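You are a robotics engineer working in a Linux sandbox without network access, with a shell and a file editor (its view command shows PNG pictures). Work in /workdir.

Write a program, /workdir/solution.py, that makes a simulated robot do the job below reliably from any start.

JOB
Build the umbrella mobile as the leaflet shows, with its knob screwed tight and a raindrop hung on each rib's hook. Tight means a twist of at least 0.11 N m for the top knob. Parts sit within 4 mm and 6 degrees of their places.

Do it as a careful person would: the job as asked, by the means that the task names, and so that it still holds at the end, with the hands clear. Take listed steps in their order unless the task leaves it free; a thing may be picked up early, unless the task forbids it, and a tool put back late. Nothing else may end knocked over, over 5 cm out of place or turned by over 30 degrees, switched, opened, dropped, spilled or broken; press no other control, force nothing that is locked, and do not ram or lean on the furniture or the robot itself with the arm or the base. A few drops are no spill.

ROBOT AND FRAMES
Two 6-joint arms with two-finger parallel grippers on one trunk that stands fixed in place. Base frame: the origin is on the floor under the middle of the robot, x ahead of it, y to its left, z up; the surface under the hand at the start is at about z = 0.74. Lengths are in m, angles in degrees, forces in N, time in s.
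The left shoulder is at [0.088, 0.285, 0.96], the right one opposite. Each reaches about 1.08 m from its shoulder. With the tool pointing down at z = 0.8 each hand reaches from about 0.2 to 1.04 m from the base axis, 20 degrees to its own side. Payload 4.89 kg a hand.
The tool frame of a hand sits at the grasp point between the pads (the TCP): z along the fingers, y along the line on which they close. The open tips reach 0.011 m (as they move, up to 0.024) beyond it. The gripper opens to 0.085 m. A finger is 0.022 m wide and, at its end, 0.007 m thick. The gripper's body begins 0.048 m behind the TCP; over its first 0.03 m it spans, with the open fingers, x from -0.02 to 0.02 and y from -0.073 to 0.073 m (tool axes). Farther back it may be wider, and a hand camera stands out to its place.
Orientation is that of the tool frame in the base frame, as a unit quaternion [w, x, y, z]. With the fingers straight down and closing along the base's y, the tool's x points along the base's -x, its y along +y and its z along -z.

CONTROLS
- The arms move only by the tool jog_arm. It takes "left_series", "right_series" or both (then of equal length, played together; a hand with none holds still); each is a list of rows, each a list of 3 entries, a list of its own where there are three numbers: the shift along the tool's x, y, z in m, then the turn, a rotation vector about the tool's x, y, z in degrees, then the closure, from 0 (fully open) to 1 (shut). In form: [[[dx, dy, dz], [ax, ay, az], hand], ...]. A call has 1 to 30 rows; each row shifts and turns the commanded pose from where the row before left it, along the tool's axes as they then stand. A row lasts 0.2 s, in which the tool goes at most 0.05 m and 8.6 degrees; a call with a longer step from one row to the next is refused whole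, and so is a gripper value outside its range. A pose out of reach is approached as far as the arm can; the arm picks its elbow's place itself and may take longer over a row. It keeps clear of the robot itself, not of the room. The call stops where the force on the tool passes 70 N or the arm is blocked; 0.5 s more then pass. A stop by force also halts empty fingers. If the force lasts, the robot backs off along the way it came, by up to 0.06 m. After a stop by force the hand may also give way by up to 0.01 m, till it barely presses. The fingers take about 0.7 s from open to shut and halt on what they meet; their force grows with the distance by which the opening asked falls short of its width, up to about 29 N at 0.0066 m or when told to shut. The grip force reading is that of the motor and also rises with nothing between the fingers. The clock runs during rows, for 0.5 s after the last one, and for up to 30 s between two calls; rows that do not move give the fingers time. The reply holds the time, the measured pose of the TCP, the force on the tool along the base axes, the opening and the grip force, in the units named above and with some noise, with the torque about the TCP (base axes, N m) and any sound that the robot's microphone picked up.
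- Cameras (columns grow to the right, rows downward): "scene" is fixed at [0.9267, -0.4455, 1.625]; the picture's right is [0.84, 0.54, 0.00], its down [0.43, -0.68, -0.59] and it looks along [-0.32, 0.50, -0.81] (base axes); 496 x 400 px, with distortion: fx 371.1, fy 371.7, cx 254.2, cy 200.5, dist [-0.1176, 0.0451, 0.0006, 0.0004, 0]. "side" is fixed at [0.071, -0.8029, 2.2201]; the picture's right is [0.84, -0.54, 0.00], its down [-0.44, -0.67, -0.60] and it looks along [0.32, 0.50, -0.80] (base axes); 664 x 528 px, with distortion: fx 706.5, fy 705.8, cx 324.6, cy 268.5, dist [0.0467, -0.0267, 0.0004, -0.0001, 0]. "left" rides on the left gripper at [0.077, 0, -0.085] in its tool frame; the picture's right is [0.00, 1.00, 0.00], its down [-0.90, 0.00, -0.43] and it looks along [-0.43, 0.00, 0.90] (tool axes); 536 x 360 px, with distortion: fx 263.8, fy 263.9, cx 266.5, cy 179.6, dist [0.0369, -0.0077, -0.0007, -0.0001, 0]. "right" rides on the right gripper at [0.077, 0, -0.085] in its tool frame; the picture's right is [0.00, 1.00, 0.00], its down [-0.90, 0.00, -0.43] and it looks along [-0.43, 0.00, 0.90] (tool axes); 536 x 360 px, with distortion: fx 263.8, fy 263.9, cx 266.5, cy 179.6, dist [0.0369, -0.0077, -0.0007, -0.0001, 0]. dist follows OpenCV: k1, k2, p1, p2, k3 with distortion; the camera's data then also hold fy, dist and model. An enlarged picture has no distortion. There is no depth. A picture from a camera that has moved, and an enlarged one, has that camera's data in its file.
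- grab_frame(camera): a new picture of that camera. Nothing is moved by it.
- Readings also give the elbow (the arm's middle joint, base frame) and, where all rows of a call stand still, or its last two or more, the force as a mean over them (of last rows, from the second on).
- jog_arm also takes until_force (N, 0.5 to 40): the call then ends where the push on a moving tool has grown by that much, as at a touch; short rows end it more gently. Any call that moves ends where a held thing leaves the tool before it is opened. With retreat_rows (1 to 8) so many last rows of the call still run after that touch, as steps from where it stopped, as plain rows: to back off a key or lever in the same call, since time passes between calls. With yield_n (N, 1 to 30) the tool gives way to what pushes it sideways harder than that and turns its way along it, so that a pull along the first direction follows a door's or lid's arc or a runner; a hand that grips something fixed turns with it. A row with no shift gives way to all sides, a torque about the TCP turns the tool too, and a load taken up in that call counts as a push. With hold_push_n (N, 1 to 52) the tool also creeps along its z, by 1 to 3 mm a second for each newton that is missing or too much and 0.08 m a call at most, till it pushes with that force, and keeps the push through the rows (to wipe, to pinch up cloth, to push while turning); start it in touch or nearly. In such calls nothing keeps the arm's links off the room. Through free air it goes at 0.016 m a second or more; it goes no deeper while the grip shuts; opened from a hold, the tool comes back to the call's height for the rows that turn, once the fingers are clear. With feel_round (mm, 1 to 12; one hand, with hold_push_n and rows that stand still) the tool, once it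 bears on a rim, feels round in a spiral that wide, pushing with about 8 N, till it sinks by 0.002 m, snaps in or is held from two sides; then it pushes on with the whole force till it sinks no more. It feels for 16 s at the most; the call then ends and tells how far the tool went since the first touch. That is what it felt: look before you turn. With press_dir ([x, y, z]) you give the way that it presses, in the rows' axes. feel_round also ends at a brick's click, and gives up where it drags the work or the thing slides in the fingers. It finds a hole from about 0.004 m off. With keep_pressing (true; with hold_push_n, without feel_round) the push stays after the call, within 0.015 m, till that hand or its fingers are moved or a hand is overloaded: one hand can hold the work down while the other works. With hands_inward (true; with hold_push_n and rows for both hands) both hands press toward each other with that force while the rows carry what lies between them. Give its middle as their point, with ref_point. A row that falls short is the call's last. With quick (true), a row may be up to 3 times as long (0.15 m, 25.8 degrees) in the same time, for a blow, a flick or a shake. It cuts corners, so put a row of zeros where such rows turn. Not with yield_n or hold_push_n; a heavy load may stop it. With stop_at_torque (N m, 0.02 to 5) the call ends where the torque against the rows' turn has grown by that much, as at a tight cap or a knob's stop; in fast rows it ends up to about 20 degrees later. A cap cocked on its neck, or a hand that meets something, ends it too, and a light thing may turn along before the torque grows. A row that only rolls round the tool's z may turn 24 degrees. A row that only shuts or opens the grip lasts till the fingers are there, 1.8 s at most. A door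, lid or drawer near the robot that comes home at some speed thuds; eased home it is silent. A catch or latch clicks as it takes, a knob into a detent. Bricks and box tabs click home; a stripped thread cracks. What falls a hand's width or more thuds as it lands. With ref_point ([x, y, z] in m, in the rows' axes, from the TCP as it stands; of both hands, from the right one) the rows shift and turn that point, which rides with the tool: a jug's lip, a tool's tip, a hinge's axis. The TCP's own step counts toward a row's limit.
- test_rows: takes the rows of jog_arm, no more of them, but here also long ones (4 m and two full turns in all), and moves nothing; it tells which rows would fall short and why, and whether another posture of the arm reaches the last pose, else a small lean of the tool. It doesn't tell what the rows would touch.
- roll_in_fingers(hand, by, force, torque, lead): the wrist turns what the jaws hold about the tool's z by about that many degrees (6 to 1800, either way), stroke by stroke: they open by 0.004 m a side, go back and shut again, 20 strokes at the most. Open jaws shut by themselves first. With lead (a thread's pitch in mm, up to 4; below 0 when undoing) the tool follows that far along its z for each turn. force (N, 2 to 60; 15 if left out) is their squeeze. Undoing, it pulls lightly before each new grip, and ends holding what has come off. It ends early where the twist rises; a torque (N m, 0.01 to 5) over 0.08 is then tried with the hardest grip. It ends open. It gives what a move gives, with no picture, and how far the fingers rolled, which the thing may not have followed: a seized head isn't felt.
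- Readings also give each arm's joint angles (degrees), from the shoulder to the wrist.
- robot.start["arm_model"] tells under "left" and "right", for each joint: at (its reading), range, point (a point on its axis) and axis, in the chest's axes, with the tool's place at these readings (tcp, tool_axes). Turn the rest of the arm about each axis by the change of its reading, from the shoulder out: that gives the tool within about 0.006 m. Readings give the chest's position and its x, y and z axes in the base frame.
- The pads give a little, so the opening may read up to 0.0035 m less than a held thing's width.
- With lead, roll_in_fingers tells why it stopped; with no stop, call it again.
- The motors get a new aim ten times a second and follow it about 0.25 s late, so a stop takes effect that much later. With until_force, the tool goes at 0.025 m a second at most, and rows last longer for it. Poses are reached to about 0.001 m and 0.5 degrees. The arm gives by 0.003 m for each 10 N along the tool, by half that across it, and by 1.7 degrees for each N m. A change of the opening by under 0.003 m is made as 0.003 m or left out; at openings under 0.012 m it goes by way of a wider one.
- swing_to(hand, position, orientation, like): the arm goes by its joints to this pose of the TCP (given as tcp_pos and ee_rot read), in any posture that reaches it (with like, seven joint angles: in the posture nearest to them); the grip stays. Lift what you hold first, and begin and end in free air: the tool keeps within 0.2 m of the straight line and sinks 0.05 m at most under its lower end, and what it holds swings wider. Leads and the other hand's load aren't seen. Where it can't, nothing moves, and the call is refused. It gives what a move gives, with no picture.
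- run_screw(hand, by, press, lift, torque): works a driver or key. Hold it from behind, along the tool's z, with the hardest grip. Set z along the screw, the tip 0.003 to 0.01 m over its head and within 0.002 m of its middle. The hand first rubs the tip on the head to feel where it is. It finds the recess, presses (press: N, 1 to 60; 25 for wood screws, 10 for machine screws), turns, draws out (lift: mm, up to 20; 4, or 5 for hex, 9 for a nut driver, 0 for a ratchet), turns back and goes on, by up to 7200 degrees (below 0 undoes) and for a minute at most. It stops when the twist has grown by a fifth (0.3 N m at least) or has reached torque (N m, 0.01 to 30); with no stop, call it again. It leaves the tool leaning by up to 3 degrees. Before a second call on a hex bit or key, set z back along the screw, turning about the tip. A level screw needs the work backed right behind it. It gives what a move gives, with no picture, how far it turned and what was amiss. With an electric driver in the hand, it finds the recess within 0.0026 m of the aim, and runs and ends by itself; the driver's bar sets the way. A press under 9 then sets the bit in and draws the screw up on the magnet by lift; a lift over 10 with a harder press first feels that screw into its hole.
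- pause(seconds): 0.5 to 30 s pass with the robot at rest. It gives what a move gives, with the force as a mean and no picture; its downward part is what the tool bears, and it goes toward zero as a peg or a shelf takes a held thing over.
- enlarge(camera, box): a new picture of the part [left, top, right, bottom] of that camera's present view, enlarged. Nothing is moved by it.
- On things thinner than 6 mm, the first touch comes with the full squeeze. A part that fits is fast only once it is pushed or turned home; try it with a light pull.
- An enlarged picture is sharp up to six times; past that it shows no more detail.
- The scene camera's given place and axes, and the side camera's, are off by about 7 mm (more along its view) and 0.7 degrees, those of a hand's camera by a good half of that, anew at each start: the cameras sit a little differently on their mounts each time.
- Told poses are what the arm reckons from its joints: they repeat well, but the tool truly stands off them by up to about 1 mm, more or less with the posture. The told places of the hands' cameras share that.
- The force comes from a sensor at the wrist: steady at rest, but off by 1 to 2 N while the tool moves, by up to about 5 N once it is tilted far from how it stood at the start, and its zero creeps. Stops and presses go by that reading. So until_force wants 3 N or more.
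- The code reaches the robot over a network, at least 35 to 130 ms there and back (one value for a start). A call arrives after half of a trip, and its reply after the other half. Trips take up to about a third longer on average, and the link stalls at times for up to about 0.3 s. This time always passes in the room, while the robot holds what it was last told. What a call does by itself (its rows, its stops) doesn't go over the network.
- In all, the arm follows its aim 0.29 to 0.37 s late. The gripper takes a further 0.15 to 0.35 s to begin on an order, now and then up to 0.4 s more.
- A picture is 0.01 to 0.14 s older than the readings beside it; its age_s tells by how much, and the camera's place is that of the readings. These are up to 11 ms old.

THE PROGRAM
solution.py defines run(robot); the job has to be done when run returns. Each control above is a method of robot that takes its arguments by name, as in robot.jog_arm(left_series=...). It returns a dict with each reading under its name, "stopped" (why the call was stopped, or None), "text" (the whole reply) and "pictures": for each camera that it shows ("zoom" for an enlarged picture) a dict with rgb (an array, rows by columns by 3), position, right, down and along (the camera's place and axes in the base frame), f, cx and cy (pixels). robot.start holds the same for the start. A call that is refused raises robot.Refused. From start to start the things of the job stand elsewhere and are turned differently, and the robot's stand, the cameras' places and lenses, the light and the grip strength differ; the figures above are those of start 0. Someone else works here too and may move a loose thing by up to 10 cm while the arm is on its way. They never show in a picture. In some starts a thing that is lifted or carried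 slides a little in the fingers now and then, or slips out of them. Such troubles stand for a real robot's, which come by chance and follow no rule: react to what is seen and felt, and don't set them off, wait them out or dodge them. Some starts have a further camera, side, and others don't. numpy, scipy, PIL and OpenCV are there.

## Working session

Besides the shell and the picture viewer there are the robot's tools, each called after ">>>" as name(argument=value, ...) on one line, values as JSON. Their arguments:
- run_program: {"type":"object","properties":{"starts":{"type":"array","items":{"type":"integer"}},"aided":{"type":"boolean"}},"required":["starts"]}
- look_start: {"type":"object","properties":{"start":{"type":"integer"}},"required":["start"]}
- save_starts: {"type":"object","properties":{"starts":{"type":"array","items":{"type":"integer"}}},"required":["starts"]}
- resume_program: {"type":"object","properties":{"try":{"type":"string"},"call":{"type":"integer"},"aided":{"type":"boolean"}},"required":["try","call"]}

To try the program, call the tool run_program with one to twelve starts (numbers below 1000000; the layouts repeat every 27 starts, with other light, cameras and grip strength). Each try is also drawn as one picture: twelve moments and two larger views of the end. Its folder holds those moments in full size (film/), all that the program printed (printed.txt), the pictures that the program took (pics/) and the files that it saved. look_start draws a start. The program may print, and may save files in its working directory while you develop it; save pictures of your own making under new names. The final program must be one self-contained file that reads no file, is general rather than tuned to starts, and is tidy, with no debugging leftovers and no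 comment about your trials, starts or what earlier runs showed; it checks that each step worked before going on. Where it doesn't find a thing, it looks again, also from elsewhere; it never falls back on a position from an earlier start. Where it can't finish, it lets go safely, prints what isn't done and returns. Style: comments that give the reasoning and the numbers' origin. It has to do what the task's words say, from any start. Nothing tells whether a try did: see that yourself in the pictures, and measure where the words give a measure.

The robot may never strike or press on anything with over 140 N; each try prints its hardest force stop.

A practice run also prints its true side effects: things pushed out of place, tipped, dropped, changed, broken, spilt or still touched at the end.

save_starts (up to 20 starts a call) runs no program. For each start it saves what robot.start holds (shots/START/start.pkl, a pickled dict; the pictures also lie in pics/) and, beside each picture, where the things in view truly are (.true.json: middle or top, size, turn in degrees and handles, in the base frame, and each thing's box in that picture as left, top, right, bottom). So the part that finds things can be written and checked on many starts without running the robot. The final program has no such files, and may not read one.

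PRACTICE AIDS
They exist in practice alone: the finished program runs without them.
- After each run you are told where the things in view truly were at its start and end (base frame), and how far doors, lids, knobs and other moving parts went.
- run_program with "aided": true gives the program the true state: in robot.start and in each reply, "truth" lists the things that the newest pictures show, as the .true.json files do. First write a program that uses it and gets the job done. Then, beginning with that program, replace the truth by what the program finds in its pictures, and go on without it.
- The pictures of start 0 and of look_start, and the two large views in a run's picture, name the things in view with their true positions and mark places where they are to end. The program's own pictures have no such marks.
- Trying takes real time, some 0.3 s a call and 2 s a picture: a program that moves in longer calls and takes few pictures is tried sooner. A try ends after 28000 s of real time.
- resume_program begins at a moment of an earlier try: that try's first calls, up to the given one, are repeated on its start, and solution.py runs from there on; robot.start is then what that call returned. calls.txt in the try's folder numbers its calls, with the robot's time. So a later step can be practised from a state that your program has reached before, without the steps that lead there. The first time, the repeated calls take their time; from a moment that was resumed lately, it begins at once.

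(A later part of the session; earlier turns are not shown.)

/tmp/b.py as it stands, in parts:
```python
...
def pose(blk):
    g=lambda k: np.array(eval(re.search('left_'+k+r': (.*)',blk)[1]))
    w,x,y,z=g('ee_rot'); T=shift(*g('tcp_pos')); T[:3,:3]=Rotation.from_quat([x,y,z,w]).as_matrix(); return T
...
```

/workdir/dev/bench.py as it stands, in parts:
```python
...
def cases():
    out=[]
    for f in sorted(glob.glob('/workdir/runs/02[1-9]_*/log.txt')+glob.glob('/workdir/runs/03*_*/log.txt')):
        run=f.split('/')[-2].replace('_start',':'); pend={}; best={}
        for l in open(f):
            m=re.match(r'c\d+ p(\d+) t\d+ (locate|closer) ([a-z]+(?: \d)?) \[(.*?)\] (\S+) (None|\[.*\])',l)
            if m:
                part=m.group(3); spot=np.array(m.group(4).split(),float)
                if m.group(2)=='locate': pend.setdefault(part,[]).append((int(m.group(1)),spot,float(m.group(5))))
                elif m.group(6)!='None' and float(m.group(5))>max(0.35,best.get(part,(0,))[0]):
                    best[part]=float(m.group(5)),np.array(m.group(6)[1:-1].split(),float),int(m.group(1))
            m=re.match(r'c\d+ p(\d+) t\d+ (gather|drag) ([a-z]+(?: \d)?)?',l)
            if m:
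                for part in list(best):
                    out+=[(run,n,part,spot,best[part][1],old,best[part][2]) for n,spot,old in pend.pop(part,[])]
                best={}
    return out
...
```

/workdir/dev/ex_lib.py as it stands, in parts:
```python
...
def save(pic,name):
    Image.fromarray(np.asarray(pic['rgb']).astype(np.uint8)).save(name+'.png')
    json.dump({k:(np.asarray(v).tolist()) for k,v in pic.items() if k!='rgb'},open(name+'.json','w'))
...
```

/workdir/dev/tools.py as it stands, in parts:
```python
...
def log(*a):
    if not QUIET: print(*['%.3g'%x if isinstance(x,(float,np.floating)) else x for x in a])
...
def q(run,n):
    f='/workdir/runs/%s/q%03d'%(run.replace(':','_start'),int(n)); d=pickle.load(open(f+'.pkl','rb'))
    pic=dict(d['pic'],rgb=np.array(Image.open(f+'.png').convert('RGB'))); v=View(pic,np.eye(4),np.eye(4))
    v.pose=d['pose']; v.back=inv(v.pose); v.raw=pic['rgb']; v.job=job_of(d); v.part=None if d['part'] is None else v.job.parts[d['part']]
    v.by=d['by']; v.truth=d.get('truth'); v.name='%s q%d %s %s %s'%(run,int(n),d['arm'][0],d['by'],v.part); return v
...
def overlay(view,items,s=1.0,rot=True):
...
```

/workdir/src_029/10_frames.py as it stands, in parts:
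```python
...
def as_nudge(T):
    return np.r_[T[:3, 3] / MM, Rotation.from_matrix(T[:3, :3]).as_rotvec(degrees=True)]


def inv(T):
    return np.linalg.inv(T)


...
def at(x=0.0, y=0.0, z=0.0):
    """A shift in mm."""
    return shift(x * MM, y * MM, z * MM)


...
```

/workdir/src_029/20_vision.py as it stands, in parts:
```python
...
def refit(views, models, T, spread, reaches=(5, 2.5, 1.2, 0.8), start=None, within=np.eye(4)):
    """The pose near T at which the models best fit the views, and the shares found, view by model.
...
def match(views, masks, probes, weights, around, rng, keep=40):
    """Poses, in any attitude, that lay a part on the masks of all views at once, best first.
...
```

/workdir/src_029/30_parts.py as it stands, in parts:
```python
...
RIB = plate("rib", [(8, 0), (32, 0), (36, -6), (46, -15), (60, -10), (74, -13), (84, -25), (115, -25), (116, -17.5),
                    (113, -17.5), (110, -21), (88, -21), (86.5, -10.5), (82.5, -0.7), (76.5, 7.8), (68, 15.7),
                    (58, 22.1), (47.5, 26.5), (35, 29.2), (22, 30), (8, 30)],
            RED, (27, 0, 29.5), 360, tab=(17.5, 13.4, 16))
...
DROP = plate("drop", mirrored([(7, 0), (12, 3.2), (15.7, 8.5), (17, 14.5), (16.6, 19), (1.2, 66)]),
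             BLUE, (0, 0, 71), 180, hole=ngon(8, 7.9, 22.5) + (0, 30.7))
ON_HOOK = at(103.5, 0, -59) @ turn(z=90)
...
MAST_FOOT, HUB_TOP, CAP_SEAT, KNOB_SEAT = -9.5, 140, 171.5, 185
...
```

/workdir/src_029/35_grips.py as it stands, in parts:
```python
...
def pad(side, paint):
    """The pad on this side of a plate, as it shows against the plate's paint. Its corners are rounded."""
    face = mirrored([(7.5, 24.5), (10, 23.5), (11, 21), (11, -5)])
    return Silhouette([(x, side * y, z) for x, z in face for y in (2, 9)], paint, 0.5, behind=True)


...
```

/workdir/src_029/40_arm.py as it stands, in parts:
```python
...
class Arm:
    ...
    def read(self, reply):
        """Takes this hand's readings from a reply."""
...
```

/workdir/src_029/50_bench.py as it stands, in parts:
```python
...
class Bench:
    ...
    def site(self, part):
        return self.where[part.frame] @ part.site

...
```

>>> run_program(starts=[164,166,167,169,171,172])

```text
start 164: the program ran to its end; ended at 3251 s after 1288 calls; force stops 0; side effects: none; picture: runs/029_start164/film.png
truly, at the start (base frame, m): puddle base middle [0.715, -0.019, 0.758], turned -10.0 degrees; plywood duck middle [0.654, -0.343, 0.772], turned -94.0 degrees; plywood duck middle [0.699, -0.346, 0.772], turned -94.0 degrees; plywood splash middle [0.745, -0.349, 0.772], turned -94.0 degrees; plywood splash middle [0.791, -0.352, 0.772], turned -94.0 degrees; mobile mast middle [0.825, -0.221, 0.849], turned -94.0 degrees; slotted hub middle [0.677, -0.224, 0.772], turned -94.0 degrees; umbrella rib middle [0.573, 0.19, 0.782], turned -63.0 degrees; hanging raindrop middle [0.521, 0.293, 0.781], turned -63.0 degrees; umbrella rib middle [0.605, 0.206, 0.782], turned -63.0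 degrees; hanging raindrop middle [0.553, 0.309, 0.781], turned -63.0 degrees; umbrella rib middle [0.637, 0.223, 0.782], turned -63.0 degrees; hanging raindrop middle [0.585, 0.325, 0.781], turned -63.0 degrees; umbrella rib middle [0.669, 0.239, 0.782], turned -63.0 degrees; hanging raindrop middle [0.617, 0.341, 0.781], turned -63.0 degrees; umbrella rib middle [0.701, 0.255, 0.782], turned -63.0 degrees
truly, at the end (base frame, m): puddle base middle [0.685, 0.002, 0.758], turned -10.0 degrees; plywood duck middle [0.716, -0.05, 0.774], turned -10.0 degrees; plywood duck middle [0.624, -0.034, 0.774], turned -10.0 degrees; plywood splash middle [0.735, 0.024, 0.774], turned -10.0 degrees; plywood splash middle [0.633, 0.042, 0.774], turned -10.0 degrees; mobile mast middle [0.679, -0.001, 0.853], turned -130.0 degrees; slotted hub middle [0.679, -0.001, 0.89], turned -70.0 degrees; umbrella rib middle [0.74, -0.012, 0.904], turned -10.0 degrees; hanging raindrop middle [0.784, -0.02, 0.875], turned -123.0 degrees; umbrella rib middle [0.618, 0.011, 0.906], turned 169.0 degrees; hanging raindrop middle [0.827, 0.036, 0.742], turned 175.0 degrees; umbrella rib middle [0.719, 0.047, 0.905], turned 50.0 degrees; hanging raindrop middle [0.746, 0.08, 0.877], turned -40.0 degrees; umbrella rib middle [0.639, -0.048, 0.905], turned -130.0 degrees; hanging raindrop middle [0.612, -0.08, 0.877], turned -40.0 degrees; umbrella rib middle [0.658, 0.058, 0.905], turned 110.0 degrees
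Trouble: there was no getting hold of the drop 2 where it lay.
Trouble: the drop 2 is not to be seen.
Trouble: the drop 5 has slipped out of the fingers.
Trouble: the drop 2 is not to be seen.
Trouble: there was no getting hold of the drop 2 where it lay.
Trouble: the drop 2 is not to be seen.
Trouble: there was no getting hold of the drop 2 where it lay.
Trouble: there was no getting hold of the drop 2 where it lay.
Trouble: there was no getting hold of the drop 2 where it lay.
Giving up: one step has failed again and again.
Not built in: drop 2

start 166: the program ran to its end; ended at 1802 s after 744 calls; force stops 0; side effects: none; picture: runs/029_start166/film.png
truly, at the start (base frame, m): puddle base middle [0.597, -0.006, 0.758], turned 111.0 degrees; plywood duck middle [0.586, -0.397, 0.772], turned -56.0 degrees; plywood duck middle [0.624, -0.371, 0.772], turned -56.0 degrees; plywood splash middle [0.662, -0.346, 0.772], turned -56.0 degrees; plywood splash middle [0.701, -0.32, 0.772], turned -56.0 degrees; mobile mast middle [0.647, -0.195, 0.849], turned -56.0 degrees; slotted hub middle [0.531, -0.289, 0.772], turned -56.0 degrees; umbrella rib middle [0.566, 0.257, 0.782], turned -92.0 degrees; hanging raindrop middle [0.57, 0.372, 0.781], turned -92.0 degrees; umbrella rib middle [0.602, 0.256, 0.782], turned -92.0 degrees; hanging raindrop middle [0.606, 0.371, 0.781], turned -92.0 degrees; umbrella rib middle [0.638, 0.254, 0.782], turned -92.0 degrees; hanging raindrop middle [0.642, 0.369, 0.781], turned -92.0 degrees; umbrella rib middle [0.674, 0.253, 0.782], turned -92.0 degrees; hanging raindrop middle [0.678, 0.368, 0.781], turned -92.0 degrees; umbrella rib middle [0.71, 0.252, 0.782], turned -92.0 degrees
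truly, at the end (base frame, m): puddle base middle [0.597, -0.006, 0.758], turned 111.0 degrees; plywood duck middle [0.624, 0.049, 0.774], turned 111.0 degrees; plywood duck middle [0.659, -0.039, 0.774], turned 112.0 degrees; plywood splash middle [0.551, 0.026, 0.774], turned 111.0 degrees; plywood splash middle [0.589, -0.071, 0.774], turned -68.0 degrees; mobile mast middle [0.602, -0.01, 0.853], turned 48.0 degrees; slotted hub middle [0.602, -0.01, 0.89], turned -9.0 degrees; umbrella rib middle [0.58, 0.048, 0.905], turned 111.0 degrees; hanging raindrop middle [0.565, 0.088, 0.878], turned -159.0 degrees; umbrella rib middle [0.625, -0.068, 0.904], turned -69.0 degrees; hanging raindrop middle [0.639, -0.106, 0.876], turned -159.0 degrees; umbrella rib middle [0.541, -0.001, 0.905], turned 171.0 degrees; hanging raindrop middle [0.5, 0.006, 0.877], turned 81.0 degrees; umbrella rib middle [0.664, -0.019, 0.904], turned -8.0 degrees; hanging raindrop middle [0.705, -0.025, 0.876], turned 81.0 degrees; umbrella rib middle [0.564, -0.059, 0.904], turned -129.0 degrees
Trouble: the drop 1 has slipped out of the fingers.
The mobile is built and its knob is tight.

start 167: the program ran to its end; ended at 2183 s after 909 calls; force stops 0; side effects: none; picture: runs/029_start167/film.png
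truly, at the start (base frame, m): puddle base middle [0.566, -0.037, 0.758], turned 10.0 degrees; plywood duck middle [0.676, -0.32, 0.772], turned -108.0 degrees; plywood duck middle [0.72, -0.334, 0.772], turned -108.0 degrees; plywood splash middle [0.764, -0.348, 0.772], turned -108.0 degrees; plywood splash middle [0.808, -0.362, 0.772], turned -108.0 degrees; mobile mast middle [0.871, -0.241, 0.849], turned -108.0 degrees; slotted hub middle [0.726, -0.21, 0.772], turned -108.0 degrees; umbrella rib middle [0.553, 0.224, 0.782], turned -85.0 degrees; hanging raindrop middle [0.543, 0.339, 0.781], turned -85.0 degrees; umbrella rib middle [0.589, 0.227, 0.782], turned -85.0 degrees; hanging raindrop middle [0.579, 0.342, 0.781], turned -85.0 degrees; umbrella rib middle [0.625, 0.231, 0.782], turned -85.0 degrees; hanging raindrop middle [0.615, 0.345, 0.781], turned -85.0 degrees; umbrella rib middle [0.661, 0.234, 0.782], turned -85.0 degrees; hanging raindrop middle [0.651, 0.348, 0.781], turned -85.0 degrees; umbrella rib middle [0.697, 0.237, 0.782], turned -85.0 degrees
truly, at the end (base frame, m): puddle base middle [0.482, -0.051, 0.758], turned 11.0 degrees; plywood duck middle [0.531, -0.088, 0.774], turned 11.0 degrees; plywood duck middle [0.438, -0.106, 0.774], turned 11.0 degrees; plywood splash middle [0.521, -0.012, 0.774], turned -169.0 degrees; plywood splash middle [0.419, -0.032, 0.774], turned -169.0 degrees; mobile mast middle [0.477, -0.056, 0.853], turned -109.0 degrees; slotted hub middle [0.476, -0.056, 0.89], turned 11.0 degrees; umbrella rib middle [0.538, -0.044, 0.904], turned 11.0 degrees; hanging raindrop middle [0.578, -0.035, 0.876], turned 101.0 degrees; umbrella rib middle [0.416, -0.068, 0.905], turned -169.0 degrees; hanging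 raindrop middle [0.375, -0.075, 0.877], turned 101.0 degrees; umbrella rib middle [0.496, 0.002, 0.905], turned 71.0 degrees; hanging raindrop middle [0.51, 0.042, 0.877], turned 161.0 degrees; umbrella rib middle [0.457, -0.115, 0.904], turned -109.0 degrees; hanging raindrop middle [0.443, -0.155, 0.876], turned 161.0 degrees; umbrella rib middle [0.436, -0.01, 0.905], turned 131.0 degrees
Trouble: the base was not where it had been.
Trouble: the duck 1 has slipped out of the fingers.
Trouble: the duck 1 has slipped out of the fingers.
Trouble: the mast did not go home.
Trouble: the hub has slipped out of the fingers.
The mobile is built and its knob is tight.

start 169: the program ran to its end; ended at 2222 s after 931 calls; force stops 0; side effects: none; picture: runs/029_start169/film.png
truly, at the start (base frame, m): puddle base middle [0.735, -0.023, 0.758], turned 178.0 degrees; plywood duck middle [0.634, -0.336, 0.772], turned -76.0 degrees; plywood duck middle [0.678, -0.325, 0.772], turned -76.0 degrees; plywood splash middle [0.723, -0.313, 0.772], turned -76.0 degrees; plywood splash middle [0.768, -0.302, 0.772], turned -76.0 degrees; mobile mast middle [0.759, -0.166, 0.849], turned -76.0 degrees; slotted hub middle [0.618, -0.215, 0.772], turned -76.0 degrees; umbrella rib middle [0.569, 0.276, 0.782], turned -117.0 degrees; hanging raindrop middle [0.621, 0.378, 0.781], turned -117.0 degrees; umbrella rib middle [0.601, 0.259, 0.782], turned -117.0 degrees; hanging raindrop middle [0.653, 0.362, 0.781], turned -117.0 degrees; umbrella rib middle [0.633, 0.243, 0.782], turned -117.0 degrees; hanging raindrop middle [0.685, 0.346, 0.781], turned -117.0 degrees; umbrella rib middle [0.666, 0.227, 0.782], turned -117.0 degrees; hanging raindrop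 middle [0.717, 0.33, 0.781], turned -117.0 degrees; umbrella rib middle [0.698, 0.211, 0.782], turned -117.0 degrees
truly, at the end (base frame, m): puddle base middle [0.666, -0.012, 0.758], turned 179.0 degrees; plywood duck middle [0.627, 0.034, 0.774], turned 179.0 degrees; plywood duck middle [0.721, 0.032, 0.774], turned 179.0 degrees; plywood splash middle [0.619, -0.041, 0.774], turned 179.0 degrees; plywood splash middle [0.724, -0.044, 0.774], turned 179.0 degrees; mobile mast middle [0.672, -0.009, 0.853], turned -63.0 degrees; slotted hub middle [0.672, -0.009, 0.89], turned -61.0 degrees; umbrella rib middle [0.61, -0.008, 0.904], turned 179.0 degrees; hanging raindrop middle [0.569, -0.007, 0.876], turned 89.0 degrees; umbrella rib middle [0.734, -0.01, 0.905], turned -1.0 degrees; hanging raindrop middle [0.777, -0.01, 0.878], turned 89.0 degrees; umbrella rib middle [0.64, -0.063, 0.904], turned -121.0 degrees; hanging raindrop middle [0.619, -0.097, 0.875], turned 149.0 degrees; umbrella rib middle [0.704, 0.044, 0.906], turned 59.0 degrees; hanging raindrop middle [0.726, 0.08, 0.878], turned 148.0 degrees; umbrella rib middle [0.702, -0.063, 0.904], turned -60.0 degrees
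Trouble: the knob was not held bore downward.
Trouble: the knob was not held bore downward.
The mobile is built and its knob is tight.

start 171: the program ran to its end; ended at 2963 s after 1213 calls; force stops 0; side effects: none; picture: runs/029_start171/film.png
truly, at the start (base frame, m): puddle base middle [0.668, 0.008, 0.758], turned 168.0 degrees; plywood duck middle [0.651, -0.32, 0.772], turned -85.0 degrees; plywood duck middle [0.697, -0.315, 0.772], turned -85.0 degrees; plywood splash middle [0.743, -0.311, 0.772], turned -85.0 degrees; plywood splash middle [0.789, -0.306, 0.772], turned -85.0 degrees; mobile mast middle [0.8, -0.17, 0.849], turned -85.0 degrees; slotted hub middle [0.654, -0.198, 0.772], turned -85.0 degrees; umbrella rib middle [0.528, 0.214, 0.782], turned -71.0 degrees; hanging raindrop middle [0.491, 0.323, 0.781], turned -71.0 degrees; umbrella rib middle [0.562, 0.226, 0.782], turned -71.0 degrees; hanging raindrop middle [0.525, 0.335, 0.781], turned -71.0 degrees; umbrella rib middle [0.596, 0.238, 0.782], turned -71.0 degrees; hanging raindrop middle [0.559, 0.347, 0.781], turned -71.0 degrees; umbrella rib middle [0.63, 0.25, 0.782], turned -71.0 degrees; hanging raindrop middle [0.593, 0.358, 0.781], turned -71.0 degrees; umbrella rib middle [0.664, 0.261, 0.782], turned -71.0 degrees
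truly, at the end (base frame, m): puddle base middle [0.668, 0.009, 0.758], turned 168.0 degrees; plywood duck middle [0.639, 0.062, 0.774], turned 168.0 degrees; plywood duck middle [0.731, 0.042, 0.774], turned 168.0 degrees; plywood splash middle [0.617, -0.011, 0.774], turned -12.0 degrees; plywood splash middle [0.719, -0.033, 0.774], turned 168.0 degrees; mobile mast middle [0.675, 0.011, 0.853], turned -72.0 degrees; slotted hub middle [0.675, 0.011, 0.89], turned -71.0 degrees; umbrella rib middle [0.614, 0.023, 0.904], turned 169.0 degrees; hanging raindrop middle [0.574, 0.032, 0.876], turned -102.0 degrees; umbrella rib middle [0.736, -0.001, 0.905], turned -11.0 degrees; hanging raindrop middle [0.778, -0.008, 0.877], turned -101.0 degrees; umbrella rib middle [0.634, -0.037, 0.904], turned -131.0 degrees; hanging raindrop middle [0.608, -0.068, 0.876], turned -42.0 degrees; umbrella rib middle [0.716, 0.057, 0.905], turned 49.0 degrees; hanging raindrop middle [0.743, 0.089, 0.878], turned -42.0 degrees; umbrella rib middle [0.695, -0.048, 0.904], turned -71.0 degrees
Trouble: the duck 2 has slipped out of the fingers.
Trouble: the mast did not go home.
Trouble: the fingers missed the rib 5.
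Trouble: the rib 5 is stuck.
Trouble: there was no getting hold of the rib 5 where it lay.
Trouble: the drop 5 did not pass over its hook.
Trouble: the drop 5 did not pass over its hook.
Trouble: the drop 5 did not pass over its hook.
Trouble: the drop 5 did not pass over its hook.
Trouble: the drop 5 did not pass over its hook.
Trouble: the drop 5 did not pass over its hook.
Trouble: the drop 5 did not pass over its hook.
Trouble: the drop 5 did not pass over its hook.
Trouble: the drop 5 did not pass over its hook.
Trouble: the drop 5 did not pass over its hook.
Trouble: the drop 5 did not pass over its hook.
Trouble: the drop 5 did not pass over its hook.
Giving up: one step has failed again and again.
Not built in: drop 5, drop 6

start 172: the program ran to its end; ended at 1985 s after 827 calls; force stops 0; side effects: none; picture: runs/029_start172/film.png
truly, at the start (base frame, m): puddle base middle [0.64, 0.046, 0.758], turned -45.0 degrees; plywood duck middle [0.615, -0.269, 0.772], turned -92.0 degrees; plywood duck middle [0.661, -0.271, 0.772], turned -92.0 degrees; plywood splash middle [0.707, -0.272, 0.772], turned -92.0 degrees; plywood splash middle [0.753, -0.274, 0.772], turned -92.0 degrees; mobile mast middle [0.782, -0.141, 0.849], turned -92.0 degrees; slotted hub middle [0.634, -0.149, 0.772], turned -92.0 degrees; umbrella rib middle [0.747, 0.299, 0.782], turned -93.0 degrees; hanging raindrop middle [0.754, 0.413, 0.781], turned -93.0 degrees; umbrella rib middle [0.783, 0.297, 0.782], turned -93.0 degrees; hanging raindrop middle [0.79, 0.411, 0.781], turned -93.0 degrees; umbrella rib middle [0.819, 0.294, 0.782], turned -93.0 degrees; hanging raindrop middle [0.825, 0.409, 0.781], turned -93.0 degrees; umbrella rib middle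 [0.855, 0.292, 0.782], turned -93.0 degrees; hanging raindrop middle [0.861, 0.407, 0.781], turned -93.0 degrees; umbrella rib middle [0.891, 0.29, 0.782], turned -93.0 degrees
truly, at the end (base frame, m): puddle base middle [0.64, 0.046, 0.758], turned -46.0 degrees; plywood duck middle [0.636, -0.015, 0.774], turned -46.0 degrees; plywood duck middle [0.57, 0.052, 0.774], turned -46.0 degrees; plywood splash middle [0.693, 0.035, 0.774], turned 134.0 degrees; plywood splash middle [0.62, 0.109, 0.774], turned 134.0 degrees; mobile mast middle [0.633, 0.048, 0.853], turned -46.0 degrees; slotted hub middle [0.633, 0.048, 0.89], turned -46.0 degrees; umbrella rib middle [0.676, 0.003, 0.904], turned -46.0 degrees; hanging raindrop middle [0.706, -0.029, 0.876], turned -136.0 degrees; umbrella rib middle [0.589, 0.092, 0.905], turned 134.0 degrees; hanging raindrop middle [0.56, 0.122, 0.877], turned -136.0 degrees; umbrella rib middle [0.692, 0.063, 0.905], turned 15.0 degrees; hanging raindrop middle [0.733, 0.074, 0.878], turned 104.0 degrees; umbrella rib middle [0.572, 0.032, 0.904], turned -166.0 degrees; hanging raindrop middle [0.533, 0.021, 0.876], turned 104.0 degrees; umbrella rib middle [0.649, 0.107, 0.905], turned 75.0 degrees
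The mobile is built and its knob is tight.
```

```bash
cd /workdir; grep -v guess runs/029_start171/log.txt | sed -n '/checkpoint drop 4/,$p' | cut -c1-170 | grep -v " find \| wall " | head -32; echo; grep -v guess runs/029_start171/log.txt | grep "rib 5" | cut -c1-170 | tail -8;  echo; grep -v guess runs/029_start164/log.txt | sed -n '/checkpoint drop 2/,$p' | cut -c1-170 | grep "drop 2\|drag" | grep -v "0 None" | head -50
```

```text
c1041 p280 t2641 == checkpoint drop 4 stored
c1043 p281 t2647 follow rack [ 0.75  0.01  0.41  0.    0.   -0.32] [[0.43]]
c1047 p281 t2654 gripped drop 4 3.9 4 [0.27 0.78 0.71]
c1048 p281 t2656 lifted 0.07
c1051 p282 t2662 pad [ 0.5   0.    0.58  0.   -0.    0.  ] [[0.25]]
c1051 p282 t2662 inspect drop 4 [ 1.19 -0.   -0.16 -0.   -0.22  0.  ] [0.61]
c1055 p284 t2669 rib [-0.67  0.93  0.23 -0.43 -1.31  0.71] [0.76 0.28]
c1064 p285 t2683 confirm drop 4 right [3.5  0.98] [[0.52]] 0.712
c1066 p286 t2688 confirm drop 4 left [2.13 0.54] [[0.67]] 0.632
c1066 p286 t2688 == checkpoint drop 5 stored
c1068 p287 t2693 follow rack [-0.01  0.06  0.22  0.    0.   -0.01] [[0.4]]
c1071 p287 t2699 gripped drop 5 3.9 4 [-0.25 -0.05  0.58]
c1072 p287 t2701 lifted 0.08
c1075 p288 t2707 pad [-0.11 -0.   -0.13 -0.    0.   -0.  ] [[0.27]]
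c1075 p288 t2707 inspect drop 5 [ 1.15 -0.    1.36 -0.   -0.14 -0.  ] [0.63]
c1079 p290 t2714 rib [-1.46  1.74 -1.89 -0.14  0.82  1.37] [0.66 0.46]
c1082 p290 t2720 TROUBLE the drop 5 did not pass over its hook
c1086 p291 t2726 pad [ 0.21 -0.    0.12 -0.   -0.   -0.  ] [[0.23]]
c1086 p291 t2726 inspect drop 5 [-0.07 -0.    0.05 -0.   -0.02 -0.  ] [0.66]
c1090 p293 t2734 rib [-1.07  1.51 -1.8  -0.15  0.61  1.42] [0.66 0.45]
c1092 p293 t2738 TROUBLE the drop 5 did not pass over its hook
c1096 p294 t2744 pad [-0.1   0.   -0.38  0.    0.    0.  ] [[0.25]]
c1096 p294 t2744 inspect drop 5 [ 0.06  0.    0.01 -0.   -0.19  0.  ] [0.59]
c1100 p296 t2752 rib [-1.49  1.62 -2.58 -0.21  0.61  1.39] [0.66 0.43]
c1102 p296 t2756 TROUBLE the drop 5 did not pass over its hook
c1106 p297 t2762 pad [-0.01  0.    0.13  0.   -0.   -0.  ] [[0.26]]
c1106 p297 t2762 inspect drop 5 [ 0.15  0.    0.08 -0.   -0.14  0.  ] [0.6]
c1110 p299 t2770 rib [-1.48  1.82 -2.43 -0.28  0.77  1.46] [0.66 0.46]
c1114 p299 t2776 TROUBLE the drop 5 did not pass over its hook
c1118 p300 t2783 pad [ 0.06  0.    0.09  0.   -0.    0.  ] [[0.21]]
c1118 p300 t2783 inspect drop 5 [-0.26 -0.    0.    0.    0.45  0.  ] [0.63]
c1122 p302 t2790 rib [-1.43  1.64 -1.91 -0.16  0.82  1.36] [0.65 0.46]

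c622 p141 t1473 gripped rib 5 3.9 4 [0.89 1.35 0.19]
c628 p142 t1492 inspect rib 5 [-0.8  -0.    0.12 -0.   -0.13  0.  ] [0.87]
c634 p143 t1503 felt rib 5 6 [0. 0. 0. 0. 0. 0.] True [-1.23  0.55 15.57] [-0.9  2.1  1.1]
c639 p143 t1510 felt rib 5 6 (1.1, 0, 0, 0, 0, 0) True [-1.96  1.15 15.96] [-0.6  1.6  1.2]
c644 p143 t1517 felt rib 5 6 (-1.1, 0, 0, 0, 0, 0) True [ 1.11  0.78 16.  ] [-0.2  1.3  1.1]
c647 p143 t1522 felt rib 5 6 (0, 1.1, 0, 0, 0, 0) True [-0.03  1.04 15.88] [0.4 1.6 1.3]
c652 p143 t1530 felt rib 5 6 (0, -1.1, 0, 0, 0, 0) True [ 0.37 -0.87 -0.12] [-0.3  1.4  1.7]
c657 p144 t1539 confirm rib 5 right [2.05 1.91] [[0.69]] 0.642

c595 p134 t1461 == checkpoint drop 2 stored
c602 p135 t1475 gripped drop 2 3.9 4 [-1.17 -0.94  0.41]
c607 p135 t1485 CHAOS drop 2 [ 753.8  -14.6 1074.8]
c607 p135 t1485 TROUBLE the drop 2 has been dropped on purpose
c622 p141 t1523 locate drop 2 [ 0.75 -0.01  0.77] 0.809 [831.05  69.4  741.91  90.04  -5.82  -1.1 ]
c629 p144 t1540 closer drop 2 [0.83 0.04 0.74] 0.779 [830.85  69.7  741.91  89.05  -3.34  -3.65]
c629 p144 t1540 TROUBLE there was no getting hold of the drop 2 where it lay
c643 p150 t1576 locate drop 2 [0.83 0.04 0.77] 0.203 [954.95  84.97 762.85 -11.7  -11.52 -18.74]
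c664 p159 t1636 locate drop 2 [0.83 0.24 0.77] 0.211 [941.84 108.99 756.87 -40.54  20.23  83.6 ]
c676 p165 t1666 locate drop 2 [0.63 0.04 0.77] 0.126 [ 714.83   69.77  836.34  -26.74  135.87 -108.97]
c710 p180 t1760 locate drop 2 [0.83 0.44 0.77] 0.213 [ 896.53  284.19  794.34 -121.7   -75.77  -44.74]
c777 p210 t1939 TROUBLE the drop 2 is not to be seen
c898 p239 t2198 == checkpoint drop 2 lost
c913 p245 t2234 locate drop 2 [0.83 0.04 0.77] 0.206 [955.26  84.52 763.64 -13.01 -12.48 -18.74]
c919 p248 t2248 closer drop 2 [0.95 0.09 0.79] 0.153 [952.33  85.8  764.04 -13.27  -6.82 -20.4 ]
c934 p254 t2294 locate drop 2 [0.83 0.24 0.77] 0.2 [907.38 276.5  779.71 -75.54  96.64  70.34]
c960 p266 t2368 locate drop 2 [0.63 0.24 0.77] 0.103 [649.31  95.47 813.56 116.96  17.16  80.03]
c980 p275 t2418 locate drop 2 [0.83 0.44 0.77] 0.205 [912.39 277.74 758.39 -67.23  36.72  87.49]
c1047 p305 t2601 TROUBLE the drop 2 is not to be seen
c1062 p311 t2636 locate drop 2 [0.83 0.04 0.77] 0.817 [ 831.05   69.27  741.5    -5.53 -124.41  126.08]
c1068 p314 t2652 closer drop 2 [0.83 0.04 0.74] 0.803 [ 831.06   69.69  741.94   -4.76 -124.81  125.45]
c1068 p314 t2652 TROUBLE there was no getting hold of the drop 2 where it lay
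c1082 p320 t2686 locate drop 2 [0.83 0.04 0.77] 0.208 [956.75  77.89 785.77 -91.28  85.87 102.6 ]
c1088 p323 t2700 closer drop 2 [0.94 0.1  0.78] 0.16 [955.15  78.41 786.29 -91.37  86.05  94.15]
c1095 p326 t2723 locate drop 2 [0.63 0.04 0.77] 0.232 [727.62  57.85 759.73 -25.73 -28.73 133.42]
c1108 p332 t2757 locate drop 2 [ 0.83 -0.16  0.77] 0.176 [ 830.     14.33  742.76   32.47   -0.39 -107.15]
c1115 p335 t2780 locate drop 2 [0.83 0.24 0.77] 0.185 [903.19 331.38 785.18 104.31 -65.03  43.67]
c1128 p341 t2810 locate drop 2 [ 0.63 -0.16  0.77] 0.166 [712.58 -50.01 803.45  18.15 154.19  45.23]
c1135 p344 t2832 locate drop 2 [0.63 0.24 0.77] 0.136 [644.32 100.1  813.25 -63.61  25.37 147.22]
c1156 p353 t2888 locate drop 2 [0.83 0.44 0.77] 0.137 [ 928.2   352.    861.97 -108.96 -131.83  -39.45]
c1218 p380 t3064 TROUBLE the drop 2 is not to be seen
c1233 p386 t3097 locate drop 2 [0.83 0.04 0.77] 0.814 [831.06  69.32 741.48  88.7   -3.74  -3.71]
c1239 p389 t3113 closer drop 2 [0.83 0.04 0.74] 0.787 [ 830.96   69.77  742.16   -4.36 -124.03  125.49]
c1239 p389 t3113 TROUBLE there was no getting hold of the drop 2 where it lay
c1253 p395 t3148 locate drop 2 [0.83 0.04 0.77] 0.91 [830.88  69.33 742.25  89.81  -3.56  -3.18]
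c1259 p398 t3164 closer drop 2 [0.83 0.04 0.74] 0.617 [830.99  69.67 741.46  88.24  -3.09  -4.01]
c1259 p398 t3164 drag 1 -18.1 [824.81  61.1  746.42 -24.44  -5.7  -17.49] [-4.06 39.79  0.  ]
c1265 p398 t3189 dragged [0.9 1.6 1. ]
c1265 p398 t3189 TROUBLE there was no getting hold of the drop 2 where it lay
c1281 p404 t3227 locate drop 2 [0.83 0.04 0.77] 0.788 [ 831.25   69.25  741.63   -6.67 -123.59  126.59]
c1287 p407 t3242 closer drop 2 [0.83 0.04 0.74] 0.845 [ 831.42   69.37  741.98   -6.46 -124.38  125.68]
c1287 p407 t3242 TROUBLE there was no getting hold of the drop 2 where it lay
```

```bash
cd /workdir && cat > /tmp/t.py <<'EOF'
exec(open('/workdir/dev/tools.py').read())
ims=[]
for n in (289,290):
    v=q('029:171',n); j=v.job; rib=j.site(v.part)@inv(ON_HOOK)
    ims.append(overlay(v,[(rib,RIB.models[0]),(j.left.pose@v.part.pose,DROP.models[0])],1.5))
for n in (142,143,144,148,149,150):
    v=q('029:164',n); ims.append(overlay(v,[],0.75))
W=np.hstack(ims[:2]); W2=np.hstack([ims[i] for i in (2,3,4,5)]); W3=np.hstack([ims[i] for i in (6,7)])
w=W.shape[1]; pad=lambda a:np.pad(a,((0,0),(0,max(0,w-a.shape[1])),(0,0)))[:,:w]
Image.fromarray(np.vstack([W,pad(W2),pad(W3)])).save('/workdir/v/a.png')
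EOF
python3 /tmp/t.py; grep -A12 "^c1082 \|^c1081 " runs/029_start171/replies.txt | grep -i "^c\|stopp\|left_force\|left_tcp" | cut -c1-200; grep "top\|rib \[" runs/029_start171/log.txt | grep -v guess | tail -22 | head -12 | cut -c1-150
```

```text
c1081 jog_arm {}
left_tcp_pos: [0.718, -0.1058, 0.9177]
left_force: [0.1, 0.6, 0.3]
c1082 jog_arm {'until_force': 3}
left_tcp_pos: [0.7147, -0.0957, 0.9185]
left_force: [0.9, -0.9, 0.7]
c629 p143 t1492 top [0.   0.   0.68 0.68 0.3  0.21] [0.47]
c670 p148 t1561 top [ 0.    0.    0.01  0.02 -0.    0.15] [0.47]
c733 p166 t1719 top [ 0.    0.    0.86  0.34 -0.06  0.15] [0.71]
c739 p166 t1898 rolled  1.0]]fingers rolled: 238.0strokes: 4stopped: the twist at the wrist rose to the torque asked for 23.9
c741 p168 t1898 top [ 0.    0.    0.29 -0.16 -0.   -3.42] [0.83 0.62 0.61 0.55]
c746 p170 t1903 top [ 0.    0.    0.25 -0.24 -0.07  0.05] [0.82 0.65 0.56 0.5 ]
c764 p175 t1940 rib [ 0.35 -0.72  0.57 -0.23  0.02  0.09] [0.79 0.47]
c1008 p273 t2580 rib [-0.24  0.57  0.72 -0.31 -1.63  0.81] [0.73 0.75]
c1032 p279 t2626 rib [-0.09 -0.62 -0.17  0.28  0.42  0.67] [0.83 0.64]
c1055 p284 t2669 rib [-0.67  0.93  0.23 -0.43 -1.31  0.71] [0.76 0.28]
c1079 p290 t2714 rib [-1.46  1.74 -1.89 -0.14  0.82  1.37] [0.66 0.46]
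c1090 p293 t2734 rib [-1.07  1.51 -1.8  -0.15  0.61  1.42] [0.66 0.45]
```

View /workdir/v/a.png

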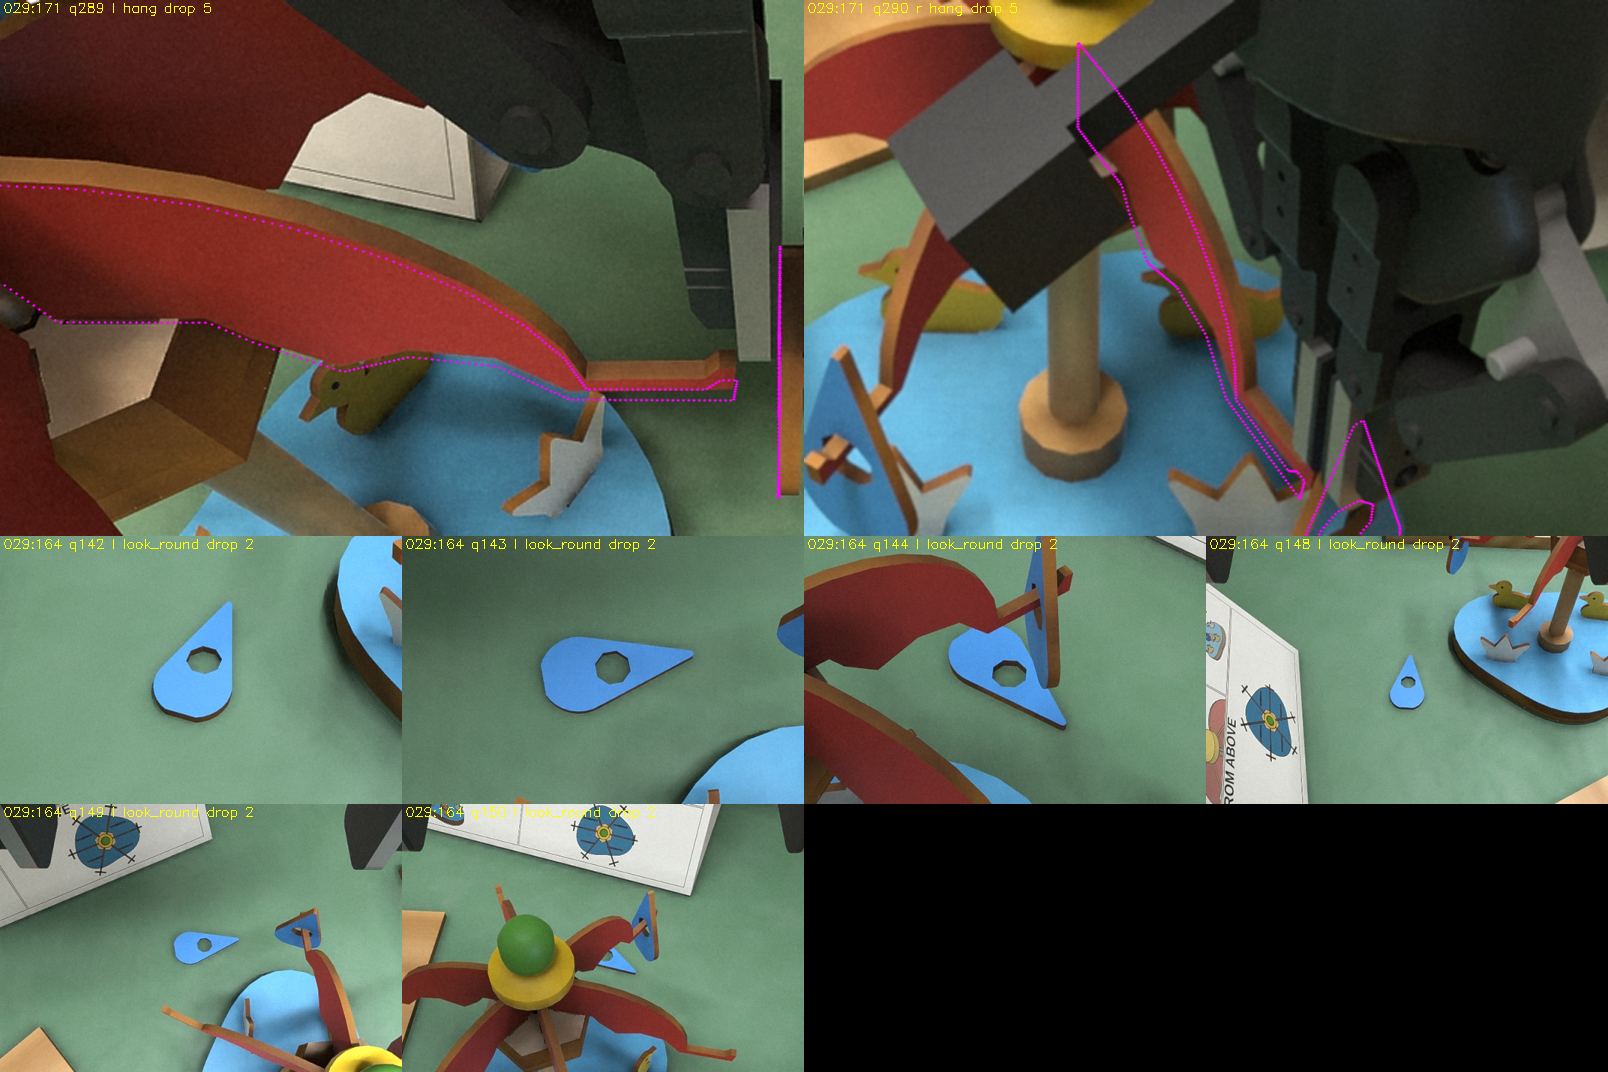

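```bash
cd /workdir && cat > dev/hook.py <<'EOF'
# dev/hook.py: hook position by several fits, over all stored hang pictures
exec(open('/workdir/dev/tools.py').read())
import re
from multiprocessing import Pool
QUIET=True; cv2.setNumThreads(1)
C=[]
for f in sorted(glob.glob('/workdir/runs/019_*/log.txt')+glob.glob('/workdir/runs/02[0-9]_*/log.txt')+glob.glob('/workdir/runs/03*_*/log.txt')):
    L=[l for l in open(f) if 'guess' not in l]; fails=0
    for i,l in enumerate(L):
        m=re.match(r'c\d+ p(\d+) t\d+ rib \[',l)
        if m:
            bad='did not pass' in ''.join(L[i+1:i+2]); fails=fails+1 if bad else 0
            if fails<3: C.append((f.split('/')[-2].replace('_start',':'),int(m.group(1)),bad))
H=at(112,0,-21)
def one(c):
    try: vs=[q(c[0],k) for k in (c[1]-1,c[1])]
    except Exception: return None
    j=vs[0].job; p=vs[0].part; own=vs[0] if j.left.load else vs[1]; rib=j.site(p)@inv(ON_HOOK); out=[]
    a,s=refit(vs,RIB.models,rib,(2,2,2,.5,2,3)); out+=[*as_nudge(inv(rib@H)@a@H)[:3],*s.ravel()]
    b,s=refit([own],RIB.models,rib,(2,2,2,.5,2,3)); out+=[*as_nudge(inv(rib@H)@b@H)[:3],s.min()]
    foot=rib@at(z=-HUB_TOP)
    c_,s=refit([own],RIB.models,foot,(0,0,0,1.2,1.2,3),within=at(z=HUB_TOP)); out+=[*as_nudge(inv(rib@H)@c_@at(z=HUB_TOP)@H)[:3],s.min()]
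    return out
R=Pool(2).map(one,C); C=[c for c,r in zip(C,R) if r]; R=np.array([r for r in R if r]); pickle.dump((C,R),open('/tmp/hook.pkl','wb'))
print(len(R),'mean',R.mean(0)); print('sd',R.std(0)); print('min',R.min(0)); print('max',R.max(0))
for c,r in zip(C,R):
    if c[2] or np.abs(r[:3]-r[9:12]).max()>3: print(c,r.round(1))
print('both-own',(R[:,:3]-R[:,5:8]).mean(0),(R[:,:3]-R[:,5:8]).std(0),'phys-own',(R[:,9:12]-R[:,5:8]).mean(0),(R[:,9:12]-R[:,5:8]).std(0))
EOF
OMP_NUM_THREADS=1 python3 dev/hook.py
```

```text
128 mean [-0.08  0.6   1.3   0.73  0.54 -0.19  0.57  0.82  0.8  -0.38  0.39  0.35  0.78]
sd [0.79 1.08 1.59 0.16 0.27 0.71 0.81 1.27 0.04 0.71 0.99 0.66 0.05]
min [-3.22 -2.08 -3.5   0.    0.   -2.41 -1.41 -1.85  0.64 -2.25 -1.87 -0.92  0.64]
max [1.69 4.37 6.3  0.9  0.9  1.42 3.92 3.3  0.91 0.96 4.36 2.07 0.9 ]
('019:54', 110, True) [-0.6  0.6 -1.2  0.9  0.7 -0.2  0.2 -0.6  0.9 -0.1 -0.2  0.   0.9]
('019:55', 94, False) [ 0.   0.2  4.1  0.7  0.8 -0.3  0.8  3.   0.8 -1.1  2.   1.1  0.8]
('023:114', 346, False) [ 0.2  3.1  6.3  0.8  0.6 -0.6  1.1  3.   0.8 -1.3 -0.   1.2  0.8]
('029:171', 290, True) [-1.8  4.4 -3.5  0.7  0.5 -0.2  1.9  0.8  0.8 -0.4  2.2  0.4  0.8]
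('029:171', 293, True) [-1.3  4.2 -3.   0.7  0.5 -0.   2.1  0.7  0.8 -0.2  2.4  0.2  0.8]
('029:172', 193, False) [ 1.2 -2.   5.5  0.6  0.8 -0.3  1.1  0.5  0.8 -0.3  1.3  0.3  0.8]
both-own [0.1  0.03 0.48] [0.33 0.66 1.02] phys-own [-0.2  -0.18 -0.47] [0.34 0.6  0.94]
```

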